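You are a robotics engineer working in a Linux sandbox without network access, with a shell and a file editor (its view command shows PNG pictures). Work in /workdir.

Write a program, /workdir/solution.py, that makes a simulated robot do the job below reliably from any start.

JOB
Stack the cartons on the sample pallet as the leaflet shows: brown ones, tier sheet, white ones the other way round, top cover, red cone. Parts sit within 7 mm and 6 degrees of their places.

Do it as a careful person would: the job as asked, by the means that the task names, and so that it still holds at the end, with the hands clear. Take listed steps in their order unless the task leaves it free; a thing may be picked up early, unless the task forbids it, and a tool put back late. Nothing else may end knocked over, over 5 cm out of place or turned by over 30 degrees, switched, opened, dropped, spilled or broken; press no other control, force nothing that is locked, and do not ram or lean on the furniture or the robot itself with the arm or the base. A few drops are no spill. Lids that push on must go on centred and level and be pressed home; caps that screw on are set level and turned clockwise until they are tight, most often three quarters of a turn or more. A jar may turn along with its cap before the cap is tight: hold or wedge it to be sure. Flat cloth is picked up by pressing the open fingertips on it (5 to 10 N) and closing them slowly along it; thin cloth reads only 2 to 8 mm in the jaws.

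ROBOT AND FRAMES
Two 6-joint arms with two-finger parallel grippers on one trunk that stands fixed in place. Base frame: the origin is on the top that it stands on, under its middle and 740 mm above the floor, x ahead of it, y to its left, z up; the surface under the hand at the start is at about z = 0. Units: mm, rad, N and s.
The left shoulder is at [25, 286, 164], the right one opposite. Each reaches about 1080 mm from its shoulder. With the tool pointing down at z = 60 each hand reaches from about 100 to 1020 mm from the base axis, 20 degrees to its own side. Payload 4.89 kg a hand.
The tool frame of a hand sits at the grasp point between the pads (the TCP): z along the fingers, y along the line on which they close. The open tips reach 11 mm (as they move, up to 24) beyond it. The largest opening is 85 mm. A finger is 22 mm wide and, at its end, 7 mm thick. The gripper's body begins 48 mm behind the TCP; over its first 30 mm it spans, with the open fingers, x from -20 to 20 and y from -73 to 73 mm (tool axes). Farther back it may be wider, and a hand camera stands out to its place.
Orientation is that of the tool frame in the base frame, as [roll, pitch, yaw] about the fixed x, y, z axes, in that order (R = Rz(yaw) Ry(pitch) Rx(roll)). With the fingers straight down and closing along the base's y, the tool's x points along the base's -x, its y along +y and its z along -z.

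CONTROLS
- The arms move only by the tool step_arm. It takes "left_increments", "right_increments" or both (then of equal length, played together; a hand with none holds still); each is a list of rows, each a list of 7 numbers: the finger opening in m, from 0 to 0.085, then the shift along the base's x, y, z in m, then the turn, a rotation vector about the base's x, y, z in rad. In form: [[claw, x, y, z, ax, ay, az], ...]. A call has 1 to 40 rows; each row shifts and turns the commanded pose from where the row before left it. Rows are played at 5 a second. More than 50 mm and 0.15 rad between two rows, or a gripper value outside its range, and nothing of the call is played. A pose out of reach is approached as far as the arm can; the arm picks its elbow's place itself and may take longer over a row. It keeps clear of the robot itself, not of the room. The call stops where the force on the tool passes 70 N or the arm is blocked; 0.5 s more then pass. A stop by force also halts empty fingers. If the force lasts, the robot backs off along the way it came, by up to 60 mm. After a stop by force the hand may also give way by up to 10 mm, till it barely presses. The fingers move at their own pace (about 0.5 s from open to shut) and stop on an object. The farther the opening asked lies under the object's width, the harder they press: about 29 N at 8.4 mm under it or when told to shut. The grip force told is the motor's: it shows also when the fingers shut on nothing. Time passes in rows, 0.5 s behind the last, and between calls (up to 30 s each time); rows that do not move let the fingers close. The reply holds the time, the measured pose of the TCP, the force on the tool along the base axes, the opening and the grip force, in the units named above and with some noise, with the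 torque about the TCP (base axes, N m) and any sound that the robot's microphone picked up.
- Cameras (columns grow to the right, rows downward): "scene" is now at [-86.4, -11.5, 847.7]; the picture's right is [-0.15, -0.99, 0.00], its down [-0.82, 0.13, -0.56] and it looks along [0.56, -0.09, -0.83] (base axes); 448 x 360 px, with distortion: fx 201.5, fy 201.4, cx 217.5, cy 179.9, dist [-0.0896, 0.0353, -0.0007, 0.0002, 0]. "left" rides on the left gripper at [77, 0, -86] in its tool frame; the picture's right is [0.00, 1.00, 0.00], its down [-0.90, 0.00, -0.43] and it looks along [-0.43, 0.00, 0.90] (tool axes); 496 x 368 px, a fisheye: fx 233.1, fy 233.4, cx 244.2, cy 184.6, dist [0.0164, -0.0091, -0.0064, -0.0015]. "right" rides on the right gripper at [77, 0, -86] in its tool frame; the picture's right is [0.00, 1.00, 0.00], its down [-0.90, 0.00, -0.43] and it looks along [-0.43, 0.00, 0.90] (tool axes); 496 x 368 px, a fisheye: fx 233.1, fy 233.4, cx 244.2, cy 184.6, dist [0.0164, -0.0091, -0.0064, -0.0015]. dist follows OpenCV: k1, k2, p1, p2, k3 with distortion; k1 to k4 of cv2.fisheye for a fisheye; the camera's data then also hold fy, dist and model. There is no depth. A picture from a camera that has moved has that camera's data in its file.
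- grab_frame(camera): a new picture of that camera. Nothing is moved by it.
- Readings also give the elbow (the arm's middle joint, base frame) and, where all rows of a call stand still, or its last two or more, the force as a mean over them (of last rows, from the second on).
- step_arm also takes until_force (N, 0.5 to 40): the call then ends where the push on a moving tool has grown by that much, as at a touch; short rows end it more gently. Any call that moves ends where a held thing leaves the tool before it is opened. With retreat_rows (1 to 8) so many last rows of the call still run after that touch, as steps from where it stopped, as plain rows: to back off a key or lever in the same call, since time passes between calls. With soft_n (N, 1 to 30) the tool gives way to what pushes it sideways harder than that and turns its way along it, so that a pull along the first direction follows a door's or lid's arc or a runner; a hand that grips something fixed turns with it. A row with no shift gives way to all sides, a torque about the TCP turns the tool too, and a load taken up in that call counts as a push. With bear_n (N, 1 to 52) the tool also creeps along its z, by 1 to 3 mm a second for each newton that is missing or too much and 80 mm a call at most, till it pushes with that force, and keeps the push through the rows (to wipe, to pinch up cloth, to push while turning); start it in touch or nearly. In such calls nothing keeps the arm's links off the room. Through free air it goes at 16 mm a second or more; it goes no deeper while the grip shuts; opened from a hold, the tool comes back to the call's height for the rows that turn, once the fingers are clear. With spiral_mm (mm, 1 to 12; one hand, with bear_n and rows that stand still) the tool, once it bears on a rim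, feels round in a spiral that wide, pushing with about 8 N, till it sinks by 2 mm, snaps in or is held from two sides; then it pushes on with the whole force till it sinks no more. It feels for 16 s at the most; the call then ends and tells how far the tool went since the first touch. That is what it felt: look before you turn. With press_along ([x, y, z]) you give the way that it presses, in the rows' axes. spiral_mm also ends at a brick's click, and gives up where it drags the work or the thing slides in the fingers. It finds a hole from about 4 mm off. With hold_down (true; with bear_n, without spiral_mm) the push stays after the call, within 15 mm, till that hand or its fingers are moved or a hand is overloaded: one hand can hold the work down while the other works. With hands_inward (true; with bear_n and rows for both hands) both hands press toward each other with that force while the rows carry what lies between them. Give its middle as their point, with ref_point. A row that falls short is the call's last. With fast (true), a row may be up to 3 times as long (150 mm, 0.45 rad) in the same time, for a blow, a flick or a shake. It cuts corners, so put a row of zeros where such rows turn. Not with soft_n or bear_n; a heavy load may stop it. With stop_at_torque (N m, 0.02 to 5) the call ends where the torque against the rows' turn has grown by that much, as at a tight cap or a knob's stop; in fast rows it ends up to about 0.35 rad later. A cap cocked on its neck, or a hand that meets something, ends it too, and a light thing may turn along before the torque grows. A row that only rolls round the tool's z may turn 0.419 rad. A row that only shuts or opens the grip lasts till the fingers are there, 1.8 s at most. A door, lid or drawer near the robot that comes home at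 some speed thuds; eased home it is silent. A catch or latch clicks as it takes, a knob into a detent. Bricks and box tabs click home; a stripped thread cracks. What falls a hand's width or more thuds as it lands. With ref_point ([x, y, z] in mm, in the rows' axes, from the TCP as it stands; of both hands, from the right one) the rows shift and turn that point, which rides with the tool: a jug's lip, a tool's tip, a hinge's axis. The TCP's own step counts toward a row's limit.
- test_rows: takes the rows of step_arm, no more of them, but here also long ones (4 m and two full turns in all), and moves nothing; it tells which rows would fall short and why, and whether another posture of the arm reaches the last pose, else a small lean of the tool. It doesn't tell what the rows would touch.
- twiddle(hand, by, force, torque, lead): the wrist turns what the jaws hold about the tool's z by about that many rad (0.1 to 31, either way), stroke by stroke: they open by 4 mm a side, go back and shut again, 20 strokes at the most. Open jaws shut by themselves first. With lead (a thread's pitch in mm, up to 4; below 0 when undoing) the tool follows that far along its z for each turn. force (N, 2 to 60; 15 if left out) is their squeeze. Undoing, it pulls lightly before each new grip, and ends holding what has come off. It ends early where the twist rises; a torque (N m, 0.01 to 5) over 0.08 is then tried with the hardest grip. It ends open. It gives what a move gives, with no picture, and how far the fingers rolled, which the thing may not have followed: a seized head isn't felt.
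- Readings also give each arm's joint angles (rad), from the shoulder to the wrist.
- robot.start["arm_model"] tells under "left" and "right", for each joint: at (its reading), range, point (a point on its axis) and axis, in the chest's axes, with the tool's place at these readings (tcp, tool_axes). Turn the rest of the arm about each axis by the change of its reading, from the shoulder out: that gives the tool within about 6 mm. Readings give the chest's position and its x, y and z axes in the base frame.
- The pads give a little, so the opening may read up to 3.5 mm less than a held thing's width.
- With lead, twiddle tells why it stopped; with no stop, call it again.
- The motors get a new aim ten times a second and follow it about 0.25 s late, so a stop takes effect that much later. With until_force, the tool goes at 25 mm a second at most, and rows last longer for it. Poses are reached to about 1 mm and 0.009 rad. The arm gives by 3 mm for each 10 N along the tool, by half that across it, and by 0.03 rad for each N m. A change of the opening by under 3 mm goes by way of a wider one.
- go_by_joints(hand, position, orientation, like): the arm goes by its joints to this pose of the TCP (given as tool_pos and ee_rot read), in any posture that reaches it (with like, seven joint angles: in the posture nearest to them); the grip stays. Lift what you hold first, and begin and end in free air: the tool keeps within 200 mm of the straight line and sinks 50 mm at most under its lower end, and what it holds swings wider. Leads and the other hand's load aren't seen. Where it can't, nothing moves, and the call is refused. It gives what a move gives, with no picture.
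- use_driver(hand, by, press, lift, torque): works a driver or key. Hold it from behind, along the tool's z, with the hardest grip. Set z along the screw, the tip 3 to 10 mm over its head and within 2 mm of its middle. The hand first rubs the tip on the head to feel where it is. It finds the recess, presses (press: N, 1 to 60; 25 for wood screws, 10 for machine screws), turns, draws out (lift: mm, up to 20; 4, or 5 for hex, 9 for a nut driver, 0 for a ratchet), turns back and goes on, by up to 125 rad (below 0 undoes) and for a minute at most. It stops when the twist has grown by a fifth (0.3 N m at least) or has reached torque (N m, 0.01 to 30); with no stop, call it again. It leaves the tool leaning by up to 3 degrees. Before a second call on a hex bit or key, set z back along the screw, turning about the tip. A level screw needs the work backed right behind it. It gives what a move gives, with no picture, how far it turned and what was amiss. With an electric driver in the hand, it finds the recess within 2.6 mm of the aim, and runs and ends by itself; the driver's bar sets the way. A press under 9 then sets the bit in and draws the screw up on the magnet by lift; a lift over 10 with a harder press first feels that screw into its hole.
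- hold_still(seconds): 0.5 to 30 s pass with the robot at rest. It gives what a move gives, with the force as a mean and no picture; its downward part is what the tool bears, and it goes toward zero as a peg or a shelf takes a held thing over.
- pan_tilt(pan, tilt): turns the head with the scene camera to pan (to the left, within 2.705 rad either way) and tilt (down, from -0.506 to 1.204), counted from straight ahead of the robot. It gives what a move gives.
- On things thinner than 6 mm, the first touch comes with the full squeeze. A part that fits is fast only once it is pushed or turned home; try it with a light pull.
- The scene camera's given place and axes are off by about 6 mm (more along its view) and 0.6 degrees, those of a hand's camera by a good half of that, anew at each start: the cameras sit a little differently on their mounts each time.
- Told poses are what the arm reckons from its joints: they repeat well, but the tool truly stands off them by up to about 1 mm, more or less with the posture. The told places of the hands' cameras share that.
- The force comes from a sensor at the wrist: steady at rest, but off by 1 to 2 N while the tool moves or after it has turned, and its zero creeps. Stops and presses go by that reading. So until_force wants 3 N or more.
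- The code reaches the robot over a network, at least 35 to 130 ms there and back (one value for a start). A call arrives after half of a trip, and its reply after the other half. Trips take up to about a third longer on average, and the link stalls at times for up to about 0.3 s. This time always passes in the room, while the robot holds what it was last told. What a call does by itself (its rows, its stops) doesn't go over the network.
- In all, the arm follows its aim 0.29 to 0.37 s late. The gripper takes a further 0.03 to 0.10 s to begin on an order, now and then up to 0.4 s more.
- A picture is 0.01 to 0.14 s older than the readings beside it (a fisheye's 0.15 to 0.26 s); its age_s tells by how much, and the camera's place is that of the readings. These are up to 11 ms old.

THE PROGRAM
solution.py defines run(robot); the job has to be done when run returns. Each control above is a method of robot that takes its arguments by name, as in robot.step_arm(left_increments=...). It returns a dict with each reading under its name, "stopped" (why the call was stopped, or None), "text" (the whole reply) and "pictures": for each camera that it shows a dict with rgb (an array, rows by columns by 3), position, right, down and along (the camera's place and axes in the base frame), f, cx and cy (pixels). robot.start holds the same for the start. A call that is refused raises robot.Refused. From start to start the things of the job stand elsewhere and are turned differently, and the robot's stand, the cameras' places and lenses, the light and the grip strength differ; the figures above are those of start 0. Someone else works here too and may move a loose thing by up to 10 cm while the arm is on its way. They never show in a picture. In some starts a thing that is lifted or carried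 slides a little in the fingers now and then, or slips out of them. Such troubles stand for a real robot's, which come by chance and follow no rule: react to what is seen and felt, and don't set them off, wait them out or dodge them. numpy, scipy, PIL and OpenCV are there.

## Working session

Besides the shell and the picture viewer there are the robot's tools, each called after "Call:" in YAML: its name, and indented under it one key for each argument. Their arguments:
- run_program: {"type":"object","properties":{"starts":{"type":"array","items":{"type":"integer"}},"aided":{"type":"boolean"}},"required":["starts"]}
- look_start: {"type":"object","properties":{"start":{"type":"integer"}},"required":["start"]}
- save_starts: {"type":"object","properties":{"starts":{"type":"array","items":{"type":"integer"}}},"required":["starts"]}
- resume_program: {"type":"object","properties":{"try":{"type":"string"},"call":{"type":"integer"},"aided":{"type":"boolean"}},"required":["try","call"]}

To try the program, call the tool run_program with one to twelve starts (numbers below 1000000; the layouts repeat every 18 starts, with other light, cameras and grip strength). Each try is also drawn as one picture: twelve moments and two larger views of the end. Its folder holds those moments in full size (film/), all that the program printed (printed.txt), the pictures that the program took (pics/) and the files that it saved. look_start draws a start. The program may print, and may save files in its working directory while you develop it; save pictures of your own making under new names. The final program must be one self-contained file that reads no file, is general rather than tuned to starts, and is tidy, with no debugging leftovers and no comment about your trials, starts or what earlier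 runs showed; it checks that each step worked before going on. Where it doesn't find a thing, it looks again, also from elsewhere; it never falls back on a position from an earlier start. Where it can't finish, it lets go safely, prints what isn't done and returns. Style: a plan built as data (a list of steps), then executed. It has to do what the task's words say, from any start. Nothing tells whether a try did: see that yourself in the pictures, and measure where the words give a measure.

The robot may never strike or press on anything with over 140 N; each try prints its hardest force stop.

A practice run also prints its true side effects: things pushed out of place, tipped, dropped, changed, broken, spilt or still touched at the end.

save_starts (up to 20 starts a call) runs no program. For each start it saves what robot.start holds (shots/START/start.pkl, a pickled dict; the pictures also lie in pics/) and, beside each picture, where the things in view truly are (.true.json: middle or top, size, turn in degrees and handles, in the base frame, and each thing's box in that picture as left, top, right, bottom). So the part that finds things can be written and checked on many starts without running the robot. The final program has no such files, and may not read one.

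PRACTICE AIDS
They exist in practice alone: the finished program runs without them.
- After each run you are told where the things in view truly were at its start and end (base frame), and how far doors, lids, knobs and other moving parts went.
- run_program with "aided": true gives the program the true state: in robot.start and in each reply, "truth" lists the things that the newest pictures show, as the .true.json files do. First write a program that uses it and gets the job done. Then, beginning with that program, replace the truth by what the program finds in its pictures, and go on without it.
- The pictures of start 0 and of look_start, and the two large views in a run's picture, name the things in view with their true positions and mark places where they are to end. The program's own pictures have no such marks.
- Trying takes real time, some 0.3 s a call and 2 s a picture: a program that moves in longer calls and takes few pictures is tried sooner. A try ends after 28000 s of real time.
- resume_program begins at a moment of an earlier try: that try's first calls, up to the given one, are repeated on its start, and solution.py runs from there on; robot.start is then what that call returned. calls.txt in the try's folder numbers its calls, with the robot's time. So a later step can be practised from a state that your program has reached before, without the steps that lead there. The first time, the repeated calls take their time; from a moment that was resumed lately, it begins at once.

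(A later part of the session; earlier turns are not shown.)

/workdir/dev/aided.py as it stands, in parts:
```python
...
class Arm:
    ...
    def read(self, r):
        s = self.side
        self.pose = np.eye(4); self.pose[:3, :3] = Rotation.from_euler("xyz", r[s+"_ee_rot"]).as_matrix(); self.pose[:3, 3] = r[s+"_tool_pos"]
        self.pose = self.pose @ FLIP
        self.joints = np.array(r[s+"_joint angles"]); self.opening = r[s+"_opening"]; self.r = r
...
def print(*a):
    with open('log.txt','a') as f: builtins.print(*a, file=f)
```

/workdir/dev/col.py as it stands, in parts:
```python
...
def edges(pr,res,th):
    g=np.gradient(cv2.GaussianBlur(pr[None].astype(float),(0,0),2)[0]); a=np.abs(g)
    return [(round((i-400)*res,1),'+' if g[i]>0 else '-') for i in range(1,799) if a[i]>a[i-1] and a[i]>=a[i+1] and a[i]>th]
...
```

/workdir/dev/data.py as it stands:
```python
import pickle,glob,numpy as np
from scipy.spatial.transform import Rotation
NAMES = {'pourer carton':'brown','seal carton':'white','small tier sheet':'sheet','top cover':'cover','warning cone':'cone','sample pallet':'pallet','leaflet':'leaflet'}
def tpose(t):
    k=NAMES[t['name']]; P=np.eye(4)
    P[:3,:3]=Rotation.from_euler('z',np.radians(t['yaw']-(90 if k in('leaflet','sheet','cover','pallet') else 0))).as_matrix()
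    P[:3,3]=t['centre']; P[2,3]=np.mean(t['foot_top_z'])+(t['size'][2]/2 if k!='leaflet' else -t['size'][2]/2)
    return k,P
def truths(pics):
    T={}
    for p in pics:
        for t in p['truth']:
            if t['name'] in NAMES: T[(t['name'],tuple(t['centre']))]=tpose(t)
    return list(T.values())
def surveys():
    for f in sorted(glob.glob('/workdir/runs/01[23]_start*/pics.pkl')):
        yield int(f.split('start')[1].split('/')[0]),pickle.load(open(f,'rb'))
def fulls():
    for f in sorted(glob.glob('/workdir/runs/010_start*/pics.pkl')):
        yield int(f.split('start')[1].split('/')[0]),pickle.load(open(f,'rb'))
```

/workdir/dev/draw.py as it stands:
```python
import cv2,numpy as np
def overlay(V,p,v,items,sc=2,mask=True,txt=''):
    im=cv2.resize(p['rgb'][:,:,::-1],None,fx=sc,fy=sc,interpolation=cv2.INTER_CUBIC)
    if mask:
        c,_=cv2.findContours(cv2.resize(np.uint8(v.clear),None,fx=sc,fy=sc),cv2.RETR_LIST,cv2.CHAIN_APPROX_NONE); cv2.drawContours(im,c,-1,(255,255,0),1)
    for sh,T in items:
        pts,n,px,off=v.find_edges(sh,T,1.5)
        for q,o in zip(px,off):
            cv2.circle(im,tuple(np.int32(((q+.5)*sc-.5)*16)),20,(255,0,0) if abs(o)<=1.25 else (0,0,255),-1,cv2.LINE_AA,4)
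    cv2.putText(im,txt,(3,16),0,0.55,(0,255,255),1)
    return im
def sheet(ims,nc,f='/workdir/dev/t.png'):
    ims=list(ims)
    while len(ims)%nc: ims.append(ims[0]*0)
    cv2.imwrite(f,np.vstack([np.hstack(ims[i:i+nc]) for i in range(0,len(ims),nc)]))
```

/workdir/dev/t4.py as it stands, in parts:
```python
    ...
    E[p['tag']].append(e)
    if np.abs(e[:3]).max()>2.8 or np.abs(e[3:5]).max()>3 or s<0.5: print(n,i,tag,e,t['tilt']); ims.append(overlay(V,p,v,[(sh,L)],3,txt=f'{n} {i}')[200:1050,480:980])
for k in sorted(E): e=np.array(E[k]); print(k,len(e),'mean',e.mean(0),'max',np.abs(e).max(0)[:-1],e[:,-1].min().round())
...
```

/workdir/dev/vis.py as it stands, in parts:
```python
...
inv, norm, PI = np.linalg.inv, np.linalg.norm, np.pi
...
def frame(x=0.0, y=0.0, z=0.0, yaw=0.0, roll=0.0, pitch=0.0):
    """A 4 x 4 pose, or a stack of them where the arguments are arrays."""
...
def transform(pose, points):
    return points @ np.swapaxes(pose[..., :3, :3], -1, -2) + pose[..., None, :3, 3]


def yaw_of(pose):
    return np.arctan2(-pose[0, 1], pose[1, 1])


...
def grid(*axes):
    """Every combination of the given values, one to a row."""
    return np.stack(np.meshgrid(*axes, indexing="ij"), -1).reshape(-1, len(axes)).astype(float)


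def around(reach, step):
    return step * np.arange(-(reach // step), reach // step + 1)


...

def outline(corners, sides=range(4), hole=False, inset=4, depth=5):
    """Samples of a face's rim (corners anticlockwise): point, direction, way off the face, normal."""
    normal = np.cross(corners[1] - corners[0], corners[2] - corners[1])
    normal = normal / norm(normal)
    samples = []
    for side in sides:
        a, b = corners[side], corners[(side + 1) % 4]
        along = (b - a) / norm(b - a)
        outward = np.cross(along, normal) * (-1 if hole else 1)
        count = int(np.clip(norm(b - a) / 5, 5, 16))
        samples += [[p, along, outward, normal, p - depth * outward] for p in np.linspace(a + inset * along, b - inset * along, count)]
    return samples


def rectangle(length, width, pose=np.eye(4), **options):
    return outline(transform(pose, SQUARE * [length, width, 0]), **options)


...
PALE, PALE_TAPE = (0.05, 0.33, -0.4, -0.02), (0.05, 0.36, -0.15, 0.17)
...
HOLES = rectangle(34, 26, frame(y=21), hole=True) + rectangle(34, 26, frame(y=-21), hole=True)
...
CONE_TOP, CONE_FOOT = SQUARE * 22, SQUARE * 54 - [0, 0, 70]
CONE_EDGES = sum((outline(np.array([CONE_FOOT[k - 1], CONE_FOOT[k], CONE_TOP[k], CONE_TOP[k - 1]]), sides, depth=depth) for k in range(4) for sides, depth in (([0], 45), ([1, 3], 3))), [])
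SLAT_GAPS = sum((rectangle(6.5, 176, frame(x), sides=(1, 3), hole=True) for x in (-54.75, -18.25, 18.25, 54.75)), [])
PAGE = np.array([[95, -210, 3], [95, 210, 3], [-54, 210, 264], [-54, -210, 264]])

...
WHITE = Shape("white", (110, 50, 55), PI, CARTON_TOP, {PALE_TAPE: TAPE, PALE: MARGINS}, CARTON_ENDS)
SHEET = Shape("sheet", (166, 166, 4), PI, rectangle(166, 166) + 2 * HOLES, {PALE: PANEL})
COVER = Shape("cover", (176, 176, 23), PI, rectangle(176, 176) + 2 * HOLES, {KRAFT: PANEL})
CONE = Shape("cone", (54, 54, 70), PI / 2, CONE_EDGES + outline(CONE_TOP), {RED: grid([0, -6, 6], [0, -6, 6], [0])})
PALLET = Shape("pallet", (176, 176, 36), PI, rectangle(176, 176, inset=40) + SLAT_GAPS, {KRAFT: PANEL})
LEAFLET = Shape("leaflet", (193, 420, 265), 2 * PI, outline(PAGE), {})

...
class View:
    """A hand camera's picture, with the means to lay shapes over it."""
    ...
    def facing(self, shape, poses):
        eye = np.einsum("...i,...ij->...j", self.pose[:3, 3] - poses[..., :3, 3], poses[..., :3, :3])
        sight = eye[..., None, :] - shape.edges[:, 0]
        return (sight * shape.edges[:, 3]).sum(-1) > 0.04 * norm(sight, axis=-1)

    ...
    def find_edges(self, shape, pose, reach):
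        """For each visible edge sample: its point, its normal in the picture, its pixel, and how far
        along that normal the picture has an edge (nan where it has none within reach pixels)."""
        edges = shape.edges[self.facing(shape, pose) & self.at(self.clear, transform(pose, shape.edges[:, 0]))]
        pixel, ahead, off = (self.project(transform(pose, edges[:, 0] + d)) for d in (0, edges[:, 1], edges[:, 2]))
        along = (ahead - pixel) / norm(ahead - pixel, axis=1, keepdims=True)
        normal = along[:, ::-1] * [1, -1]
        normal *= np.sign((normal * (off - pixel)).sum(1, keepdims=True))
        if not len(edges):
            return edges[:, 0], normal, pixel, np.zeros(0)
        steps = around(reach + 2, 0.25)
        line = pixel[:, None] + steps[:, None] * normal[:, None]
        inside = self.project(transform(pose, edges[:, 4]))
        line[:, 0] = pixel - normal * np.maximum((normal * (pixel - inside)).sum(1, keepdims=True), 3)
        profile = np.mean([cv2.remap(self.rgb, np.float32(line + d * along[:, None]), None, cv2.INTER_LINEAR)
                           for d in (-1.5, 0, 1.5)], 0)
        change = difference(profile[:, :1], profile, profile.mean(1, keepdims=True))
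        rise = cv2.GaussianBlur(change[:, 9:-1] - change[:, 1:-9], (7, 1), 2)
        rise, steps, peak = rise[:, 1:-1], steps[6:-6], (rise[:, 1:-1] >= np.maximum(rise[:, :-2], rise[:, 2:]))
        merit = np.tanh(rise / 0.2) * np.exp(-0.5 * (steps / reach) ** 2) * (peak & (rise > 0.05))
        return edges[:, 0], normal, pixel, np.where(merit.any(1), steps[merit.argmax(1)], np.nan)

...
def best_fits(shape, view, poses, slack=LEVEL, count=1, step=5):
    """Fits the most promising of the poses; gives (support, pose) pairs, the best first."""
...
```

```bash
cd /workdir && python - <<'E'
s=open('dev/vis.py').read()
a=s.index("def outline("); b=s.index("def rectangle")
s=s[:a]+'''def face_normal(corners):
    normal = np.cross(corners[1] - corners[0], corners[2] - corners[1])
    return normal / norm(normal)


def outline(corners, sides=range(4), hole=False, inset=4, behind=None, inside=None):
    """Samples of a face's rim (corners anticlockwise): point, direction, way off the face, normal."""
    normal = face_normal(corners)
    samples = []
    for side in sides:
        a, b = corners[side], corners[(side + 1) % 4]
        along = (b - a) / norm(b - a)
        outward = np.cross(along, normal) * (-1 if hole else 1)
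        count = int(np.clip(norm(b - a) / 5, 7, 16))
        samples += [[p, along, outward, normal, p - 5 * outward if inside is None else inside, -normal if behind is None else face_normal(behind)] for p in np.linspace(a + inset * along, b - inset * along, count)]
    return samples


'''+s[b:]
a=s.index("CONE_EDGES ="); b=s.index("SLAT_GAPS =")
s=s[:a]+'''CF = [np.array([CONE_FOOT[k], CONE_FOOT[(k + 1) % 4], CONE_TOP[(k + 1) % 4], CONE_TOP[k]]) for k in range(4)]
I0=np.zeros(3)
CONE_EDGES = sum((outline(CF[k], [0], inside=I0) + outline(CF[k], [1], inside=I0, behind=CF[(k + 1) % 4]) + outline(CF[k], [3], inside=I0, behind=CF[k - 1]) + outline(CONE_TOP, [k], inside=I0, behind=CF[k]) for k in range(4)), [])
'''+s[b:]
s=s.replace("CONE_EDGES + outline(CONE_TOP)","CONE_EDGES")
s=s.replace("line[:, 0] = pixel - normal * np.maximum((normal * (pixel - inside)).sum(1, keepdims=True), 3)","line[:, 0] = np.where(norm(pixel - inside, axis=1, keepdims=True) > 3, inside, pixel - 3 * normal)")
s=s.replace("return (sight * shape.edges[:, 3]).sum(-1) > 0.04 * norm(sight, axis=-1)","sight /= norm(sight, axis=-1, keepdims=True)\n        return ((sight * shape.edges[:, 3]).sum(-1) > 0.03) & ((sight * shape.edges[:, 5]).sum(-1) < 0.03)").replace("2 * HOLES","HOLES")
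open('dev/vis.py','w').write(s)
E
sed -i "s/or s<0.5:/or s<0.5 or (n in(3,11) and tag[1]=='cone' and tag[0]!='near' and i>71):/" dev/t4.py;  python dev/t4.py | grep cone
```

```text
0 73 ['over', 'cone'] [ 4.3 -0.7 -6.2  0.1  7.   8.7 75.3] 0
none 11 70 ['lift', 'cone']
11 72 ['hover', 'cone'] [-0.4 -0.4  1.1 -0.3  0.2  0.4 86.2] 0
11 74 ['lift', 'cone'] [ 0.  -0.1  0.7 -0.   0.2  0.1 96.3] 0
11 75 ['over', 'cone'] [-4.6 -0.6  2.9 -0.3  5.4  1.5 61. ] 0
11 76 ['after', 'cone'] [-1.2 -0.8  3.6  0.8  0.2  0.9 71.9] 0
13 68 ['lift', 'cone'] [-2.1 -0.   4.5 -0.   0.7  3.  94.9] 1
13 69 ['over', 'cone'] [-1.1 -0.   3.1  0.   0.8  1.6 88. ] 0
13 70 ['after', 'cone'] [-0.4 -0.1  3.   0.1  0.4  0.9 72.8] 0
3 78 ['hover', 'cone'] [ 0.6 -0.6  1.   0.1  0.1  1.1 84. ] 0
3 80 ['lift', 'cone'] [-2.5 -2.5  4.5  1.6  2.5  2.1 70. ] 1
3 81 ['over', 'cone'] [-5.6  0.4  5.  -0.8  5.   2.6 54. ] 0
3 82 ['after', 'cone'] [-0.2 -0.1  3.   0.6  0.3  1.1 71. ] 0
after cone 4 mean [-0.8 -0.2  3.   0.6  0.2  0.8 72.4] max [1.3 0.8 3.6 0.8 0.4 1.1] 71.0
hover cone 5 mean [-0.1 -0.1  0.9  0.1  0.2  0.6 85.1] max [0.7 0.6 1.1 0.4 0.2 1.1] 84.0
lift cone 4 mean [-0.8 -1.   1.8  0.4  1.2  2.2 83. ] max [2.5 2.5 4.5 1.6 2.5 3.4] 70.0
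near cone 5 mean [ 0.5  0.   0.4  0.3  0.5  0.7 79.1] max [1.1 0.2 0.6 0.5 0.8 1.3] 74.0
over cone 4 mean [-1.8 -0.2  1.2 -0.3  4.5  3.6 69.6] max [5.6 0.7 6.2 0.8 7.  8.7] 54.0
```

View /workdir/dev/t.png

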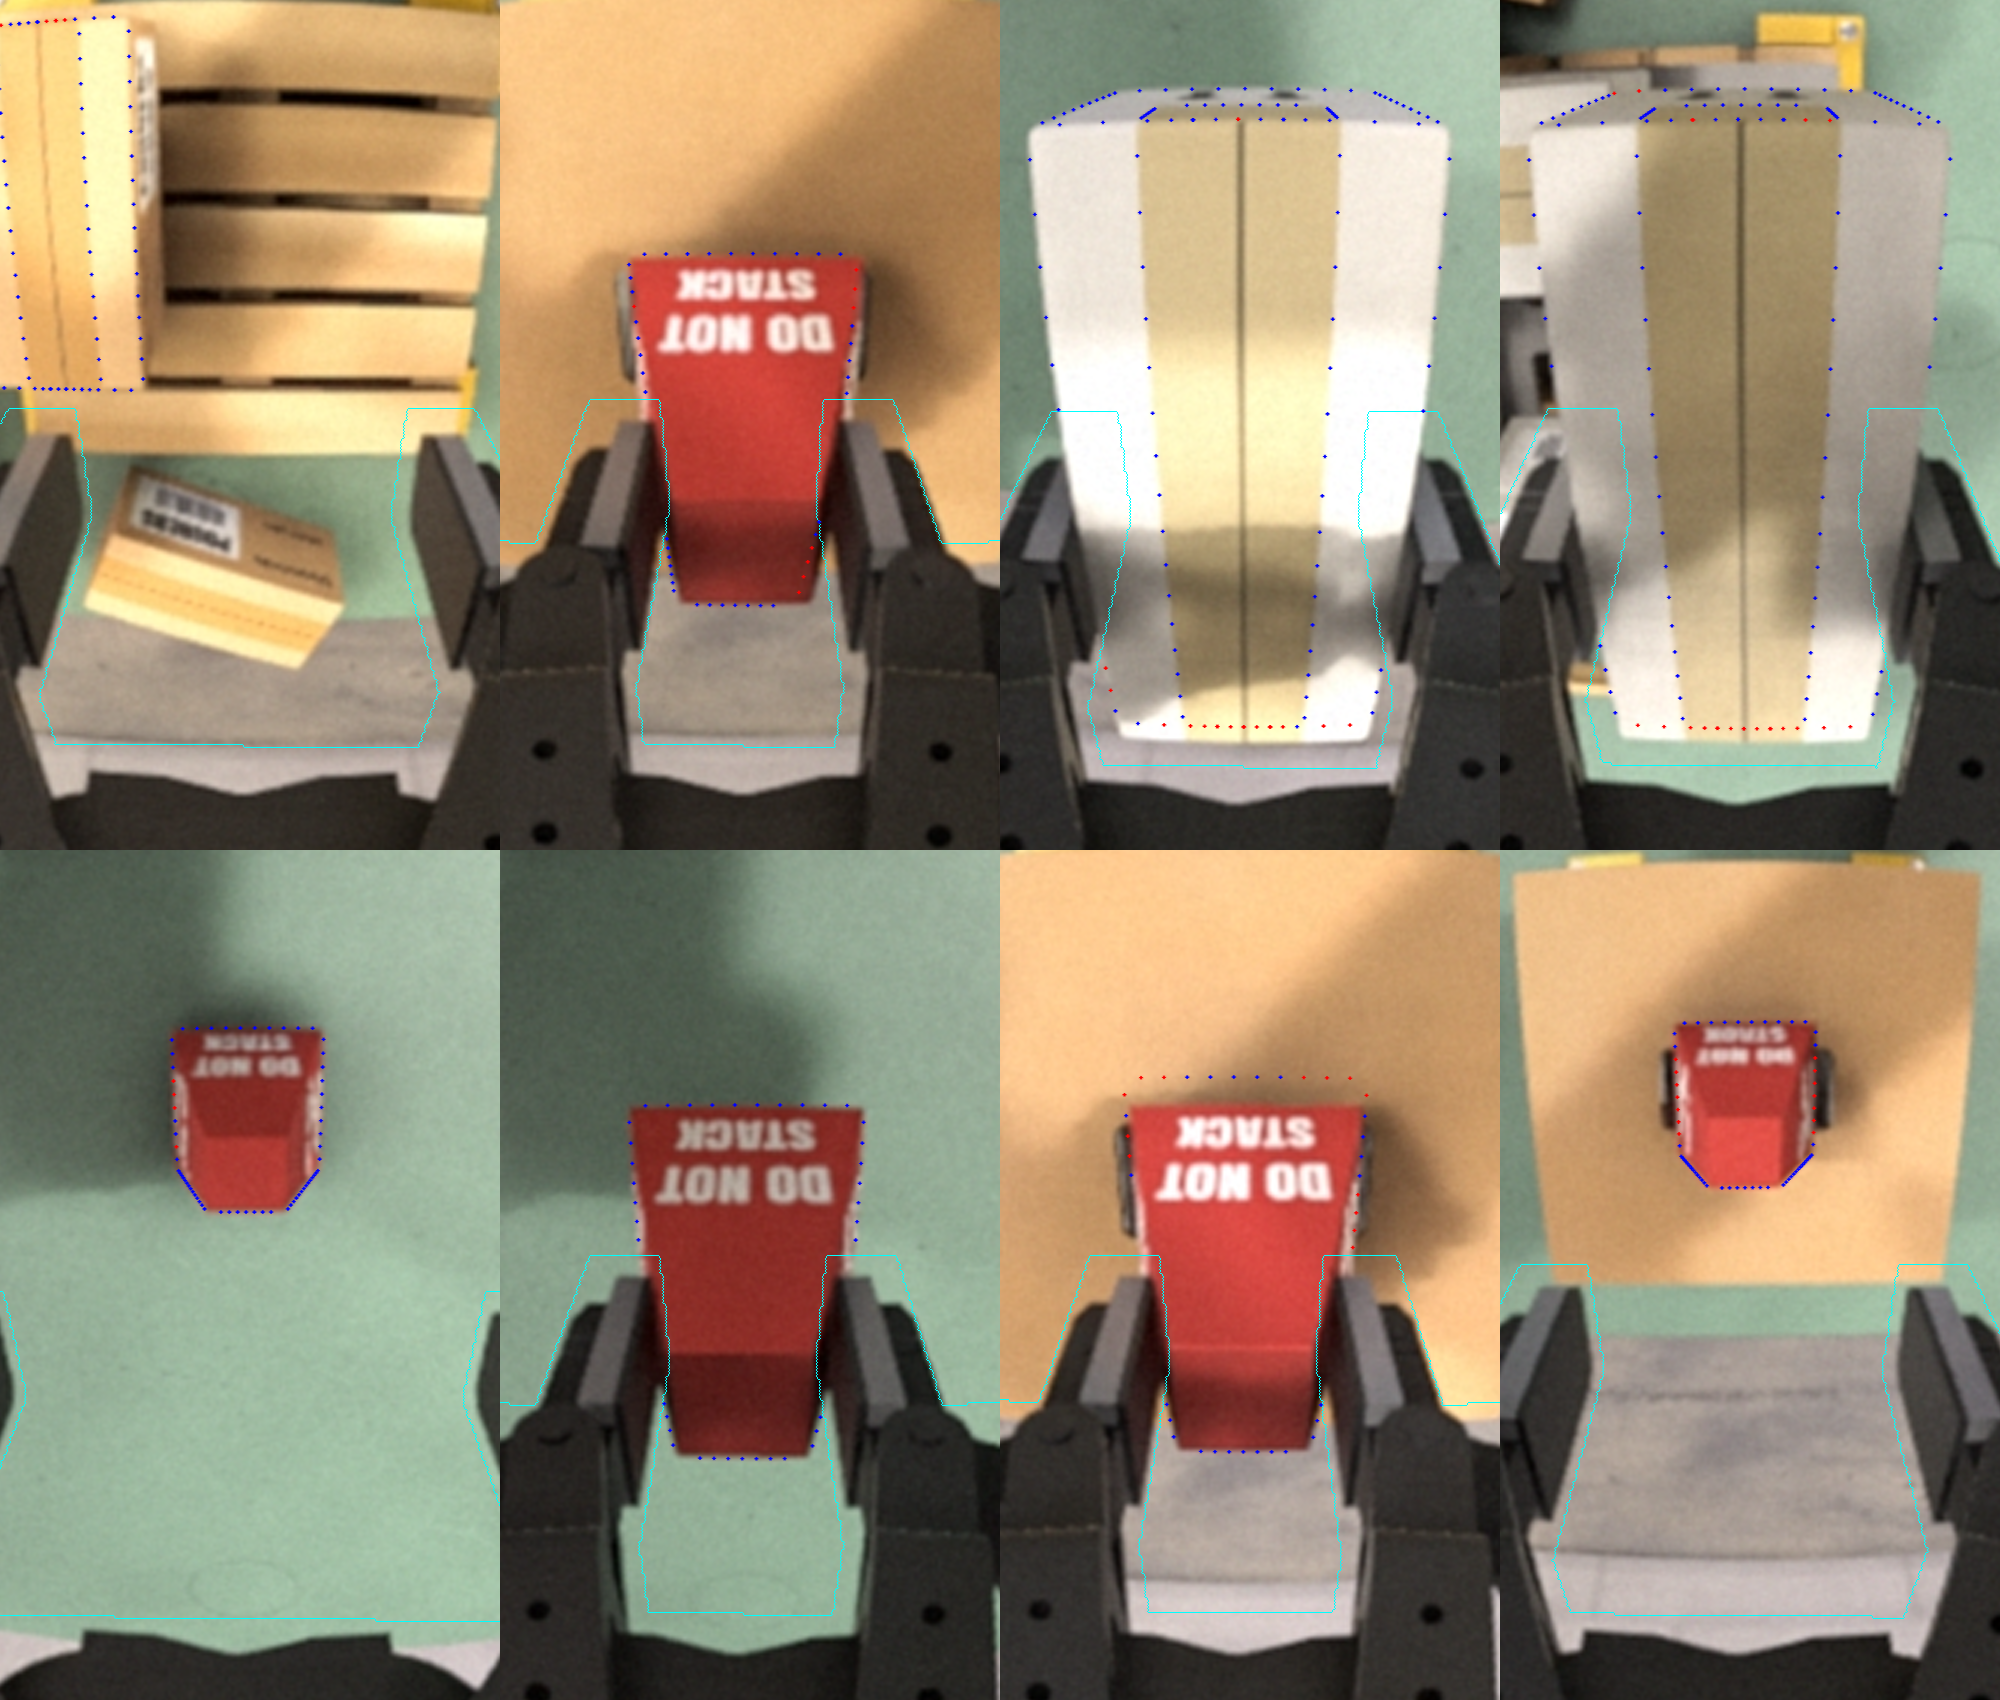

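```bash
cd /workdir && python - <<'E'
s=open('dev/vis.py').read()
s=s.replace('PAGE = np.array([[95, -210, 3], [95, 210, 3], [-54, 210, 264], [-54, -210, 264]])','PAGE = frame(20.5, 0, 133.5, pitch=PI / 3)')
s=s.replace("outline(PAGE), {})","rectangle(300, 420, PAGE), {PALE: transform(PAGE, grid([140, 10, -140], [0, -200, 200, -105, 105], [0]))})")
open('dev/vis.py','w').write(s)
E
cat > dev/t8.py <<'E'
import sys,time,itertools,collections; sys.path.insert(0,'dev')
from vis import *
import vis as V
from data import *
from draw import *
np.set_printoptions(linewidth=200,precision=1,suppress=True)
M=pickle.load(open('dev/mounts.pkl','rb')); ims=[]
poses=frame(*grid(np.arange(100,350,6),np.arange(-450,150,6),[0],around(.4,.025)).T)
for n,P in surveys():
    T=dict(truths(P))['leaflet']; out=[]; t0=time.time()
    err=lambda q: np.r_[(q-T)[:2,3],np.degrees(yaw_of(q)-yaw_of(T))]
    p=P[2]; v=View(p,p['hand'],85,np.eye(4)); F=best_fits(LEAFLET,v,poses,count=3,step=6)
    if not F: print(n,'none'); continue
    if n in(36,41,45): ims.append(overlay(V,p,v,[(LEAFLET,F[0][1])],1))
    for p in P[5:8]:
        v=View(p,p['hand'],85,M[n,'left']); G=best_fits(LEAFLET,v,F[0][1]@frame(*grid(around(30,3),around(30,3),[0],around(.06,.015)).T),count=3,step=3)
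        out+=[err(G[0][1]),round(G[0][0],2)] if G else [None]
        if n in(36,41,45) and G: ims.append(overlay(V,p,v,[(LEAFLET,G[0][1])],1))
    print(n,err(F[0][1]),[round(float(f[0]),2) for f in F],round(F[0][3],2),*out,round(time.time()-t0,1))
sheet(ims,4)
E
python dev/t8.py
```

```text
36 [-4.2  4.6  0.6] [0.66, 0.65, 0.47] 1.0 [ 1.4 -0.  -0.3] 0.74 [ 0.9  1.1 -0.1] 0.88 [ 1.9  0.6 -0.2] 0.81 0.8
37 [-0.9  0.6  0.5] [0.65, 0.41, 0.35] 1.0 [ 1.7 -0.2 -0.1] 0.62 [ 2.9 -0.3 -0.4] 0.88 [2.9 0.8 0.1] 0.87 0.9
38 [-7.9 -3.1  1.2] [0.67, 0.46, 0.27] 0.88 [ 0.1 -0.   0.5] 0.64 [ 1.7 -0.1  0.2] 0.82 [1.1 1.2 0.7] 0.79 0.7
39 [3.9 3.4 0.9] [0.62, 0.61, 0.39] 0.93 [0.1 0.3 0.1] 0.6 [ 1.6 -1.9 -0.2] 0.86 [1.7 0.7 0.4] 0.81 0.9
40 [-6.1 -4.4 -0.3] [0.66, 0.42, 0.37] 0.76 [ 0.1  0.2 -0.2] 0.51 [ 1.1 -0.7 -0.2] 0.76 [1.3 0.7 0.2] 0.8 0.5
41 [-0.8  0.9  0.2] [0.72, 0.45, 0.35] 0.95 [ 1.9  0.4 -0. ] 0.63 [ 3.  -0.   0.1] 0.9 [2.9 0.2 0.2] 0.81 0.5
42 [3.7 2.8 0.7] [0.65, 0.33, 0.3] 1.0 [-1.5  0.5 -0. ] 0.74 [-2.9  1.2 -0.1] 0.9 [-1.4  1.8 -0.1] 0.87 0.7
43 [-1.4  1.5  0.7] [0.69, 0.56, 0.52] 0.83 [ 0.7  0.3 -0.6] 0.39 [ 1.6 -0.5 -0.7] 0.92 [ 1.5  0.2 -0.4] 0.76 0.4
44 [-7.5 -4.8  0.4] [0.71, 0.67, 0.48] 0.88 [ 1. -1.  0.] 0.56 [ 2.7 -1.1 -0.4] 0.8 [2.4 1.3 0.4] 0.75 0.7
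45 [1.9 2.4 1.5] [0.6, 0.36, 0.3] 0.91 [ 0.6 -0.8  0.2] 0.62 [1.  1.  0.1] 0.77 [1.3 1.2 0.3] 0.77 0.8
46 [-2.5  3.5  0.9] [0.62, 0.58, 0.44] 1.0 [ 0.1  0.8 -0.2] 0.68 [1.3 0.8 0.1] 0.85 [1.1 0.9 0.1] 0.77 0.8
47 [-4.1  3.1  0.9] [0.7, 0.58, 0.46] 0.83 [ 1.8  0.2 -0.3] 0.55 [ 2.5 -0.1 -0.3] 0.89 [ 2.   1.5 -0.5] 0.79 0.5
48 [3.5 2.5 0. ] [0.85, 0.69, 0.55] 0.95 [0.6 1.1 0.2] 0.54 [ 2.9 -0.4 -0. ] 0.86 [2.1 1.  0.4] 0.81 0.6
49 [ 3.2 -2.2 -0.2] [0.81, 0.62, 0.53] 0.92 [ -0.4 -12.8   0.1] 0.41 [ 2.1 -0.9  0. ] 0.88 [ 2.1 -0.3  0.3] 0.87 0.5
50 [-2.   1.9  0.3] [0.81, 0.39, 0.38] 0.95 [ 0.8 -0.3 -0. ] 0.55 [ 1.6  0.1 -0. ] 0.92 [1.7 0.9 0.1] 0.82 0.6
51 [-2.3 -8.5  0.1] [0.64, 0.56, 0.45] 0.97 [-0.6  2.9  0.4] 0.62 [2.2 1.  1. ] 0.77 [1.4 1.1 0.8] 0.76 0.7
52 [ 4.2 -0.4 -0.3] [0.75, 0.54, 0.39] 0.95 [ 0.3  1.4 -0.2] 0.56 [ 2.2  0.4 -0.1] 0.87 [1.9 1.6 0.2] 0.77 0.6
53 [-18.8  -4.5   0.1] [0.64, 0.63, 0.51] 0.81 [ 0.8 -1.3  0.2] 0.62 [ 2.4 -1.4 -0. ] 0.83 [2.1 0.1 0.6] 0.83 0.6
```

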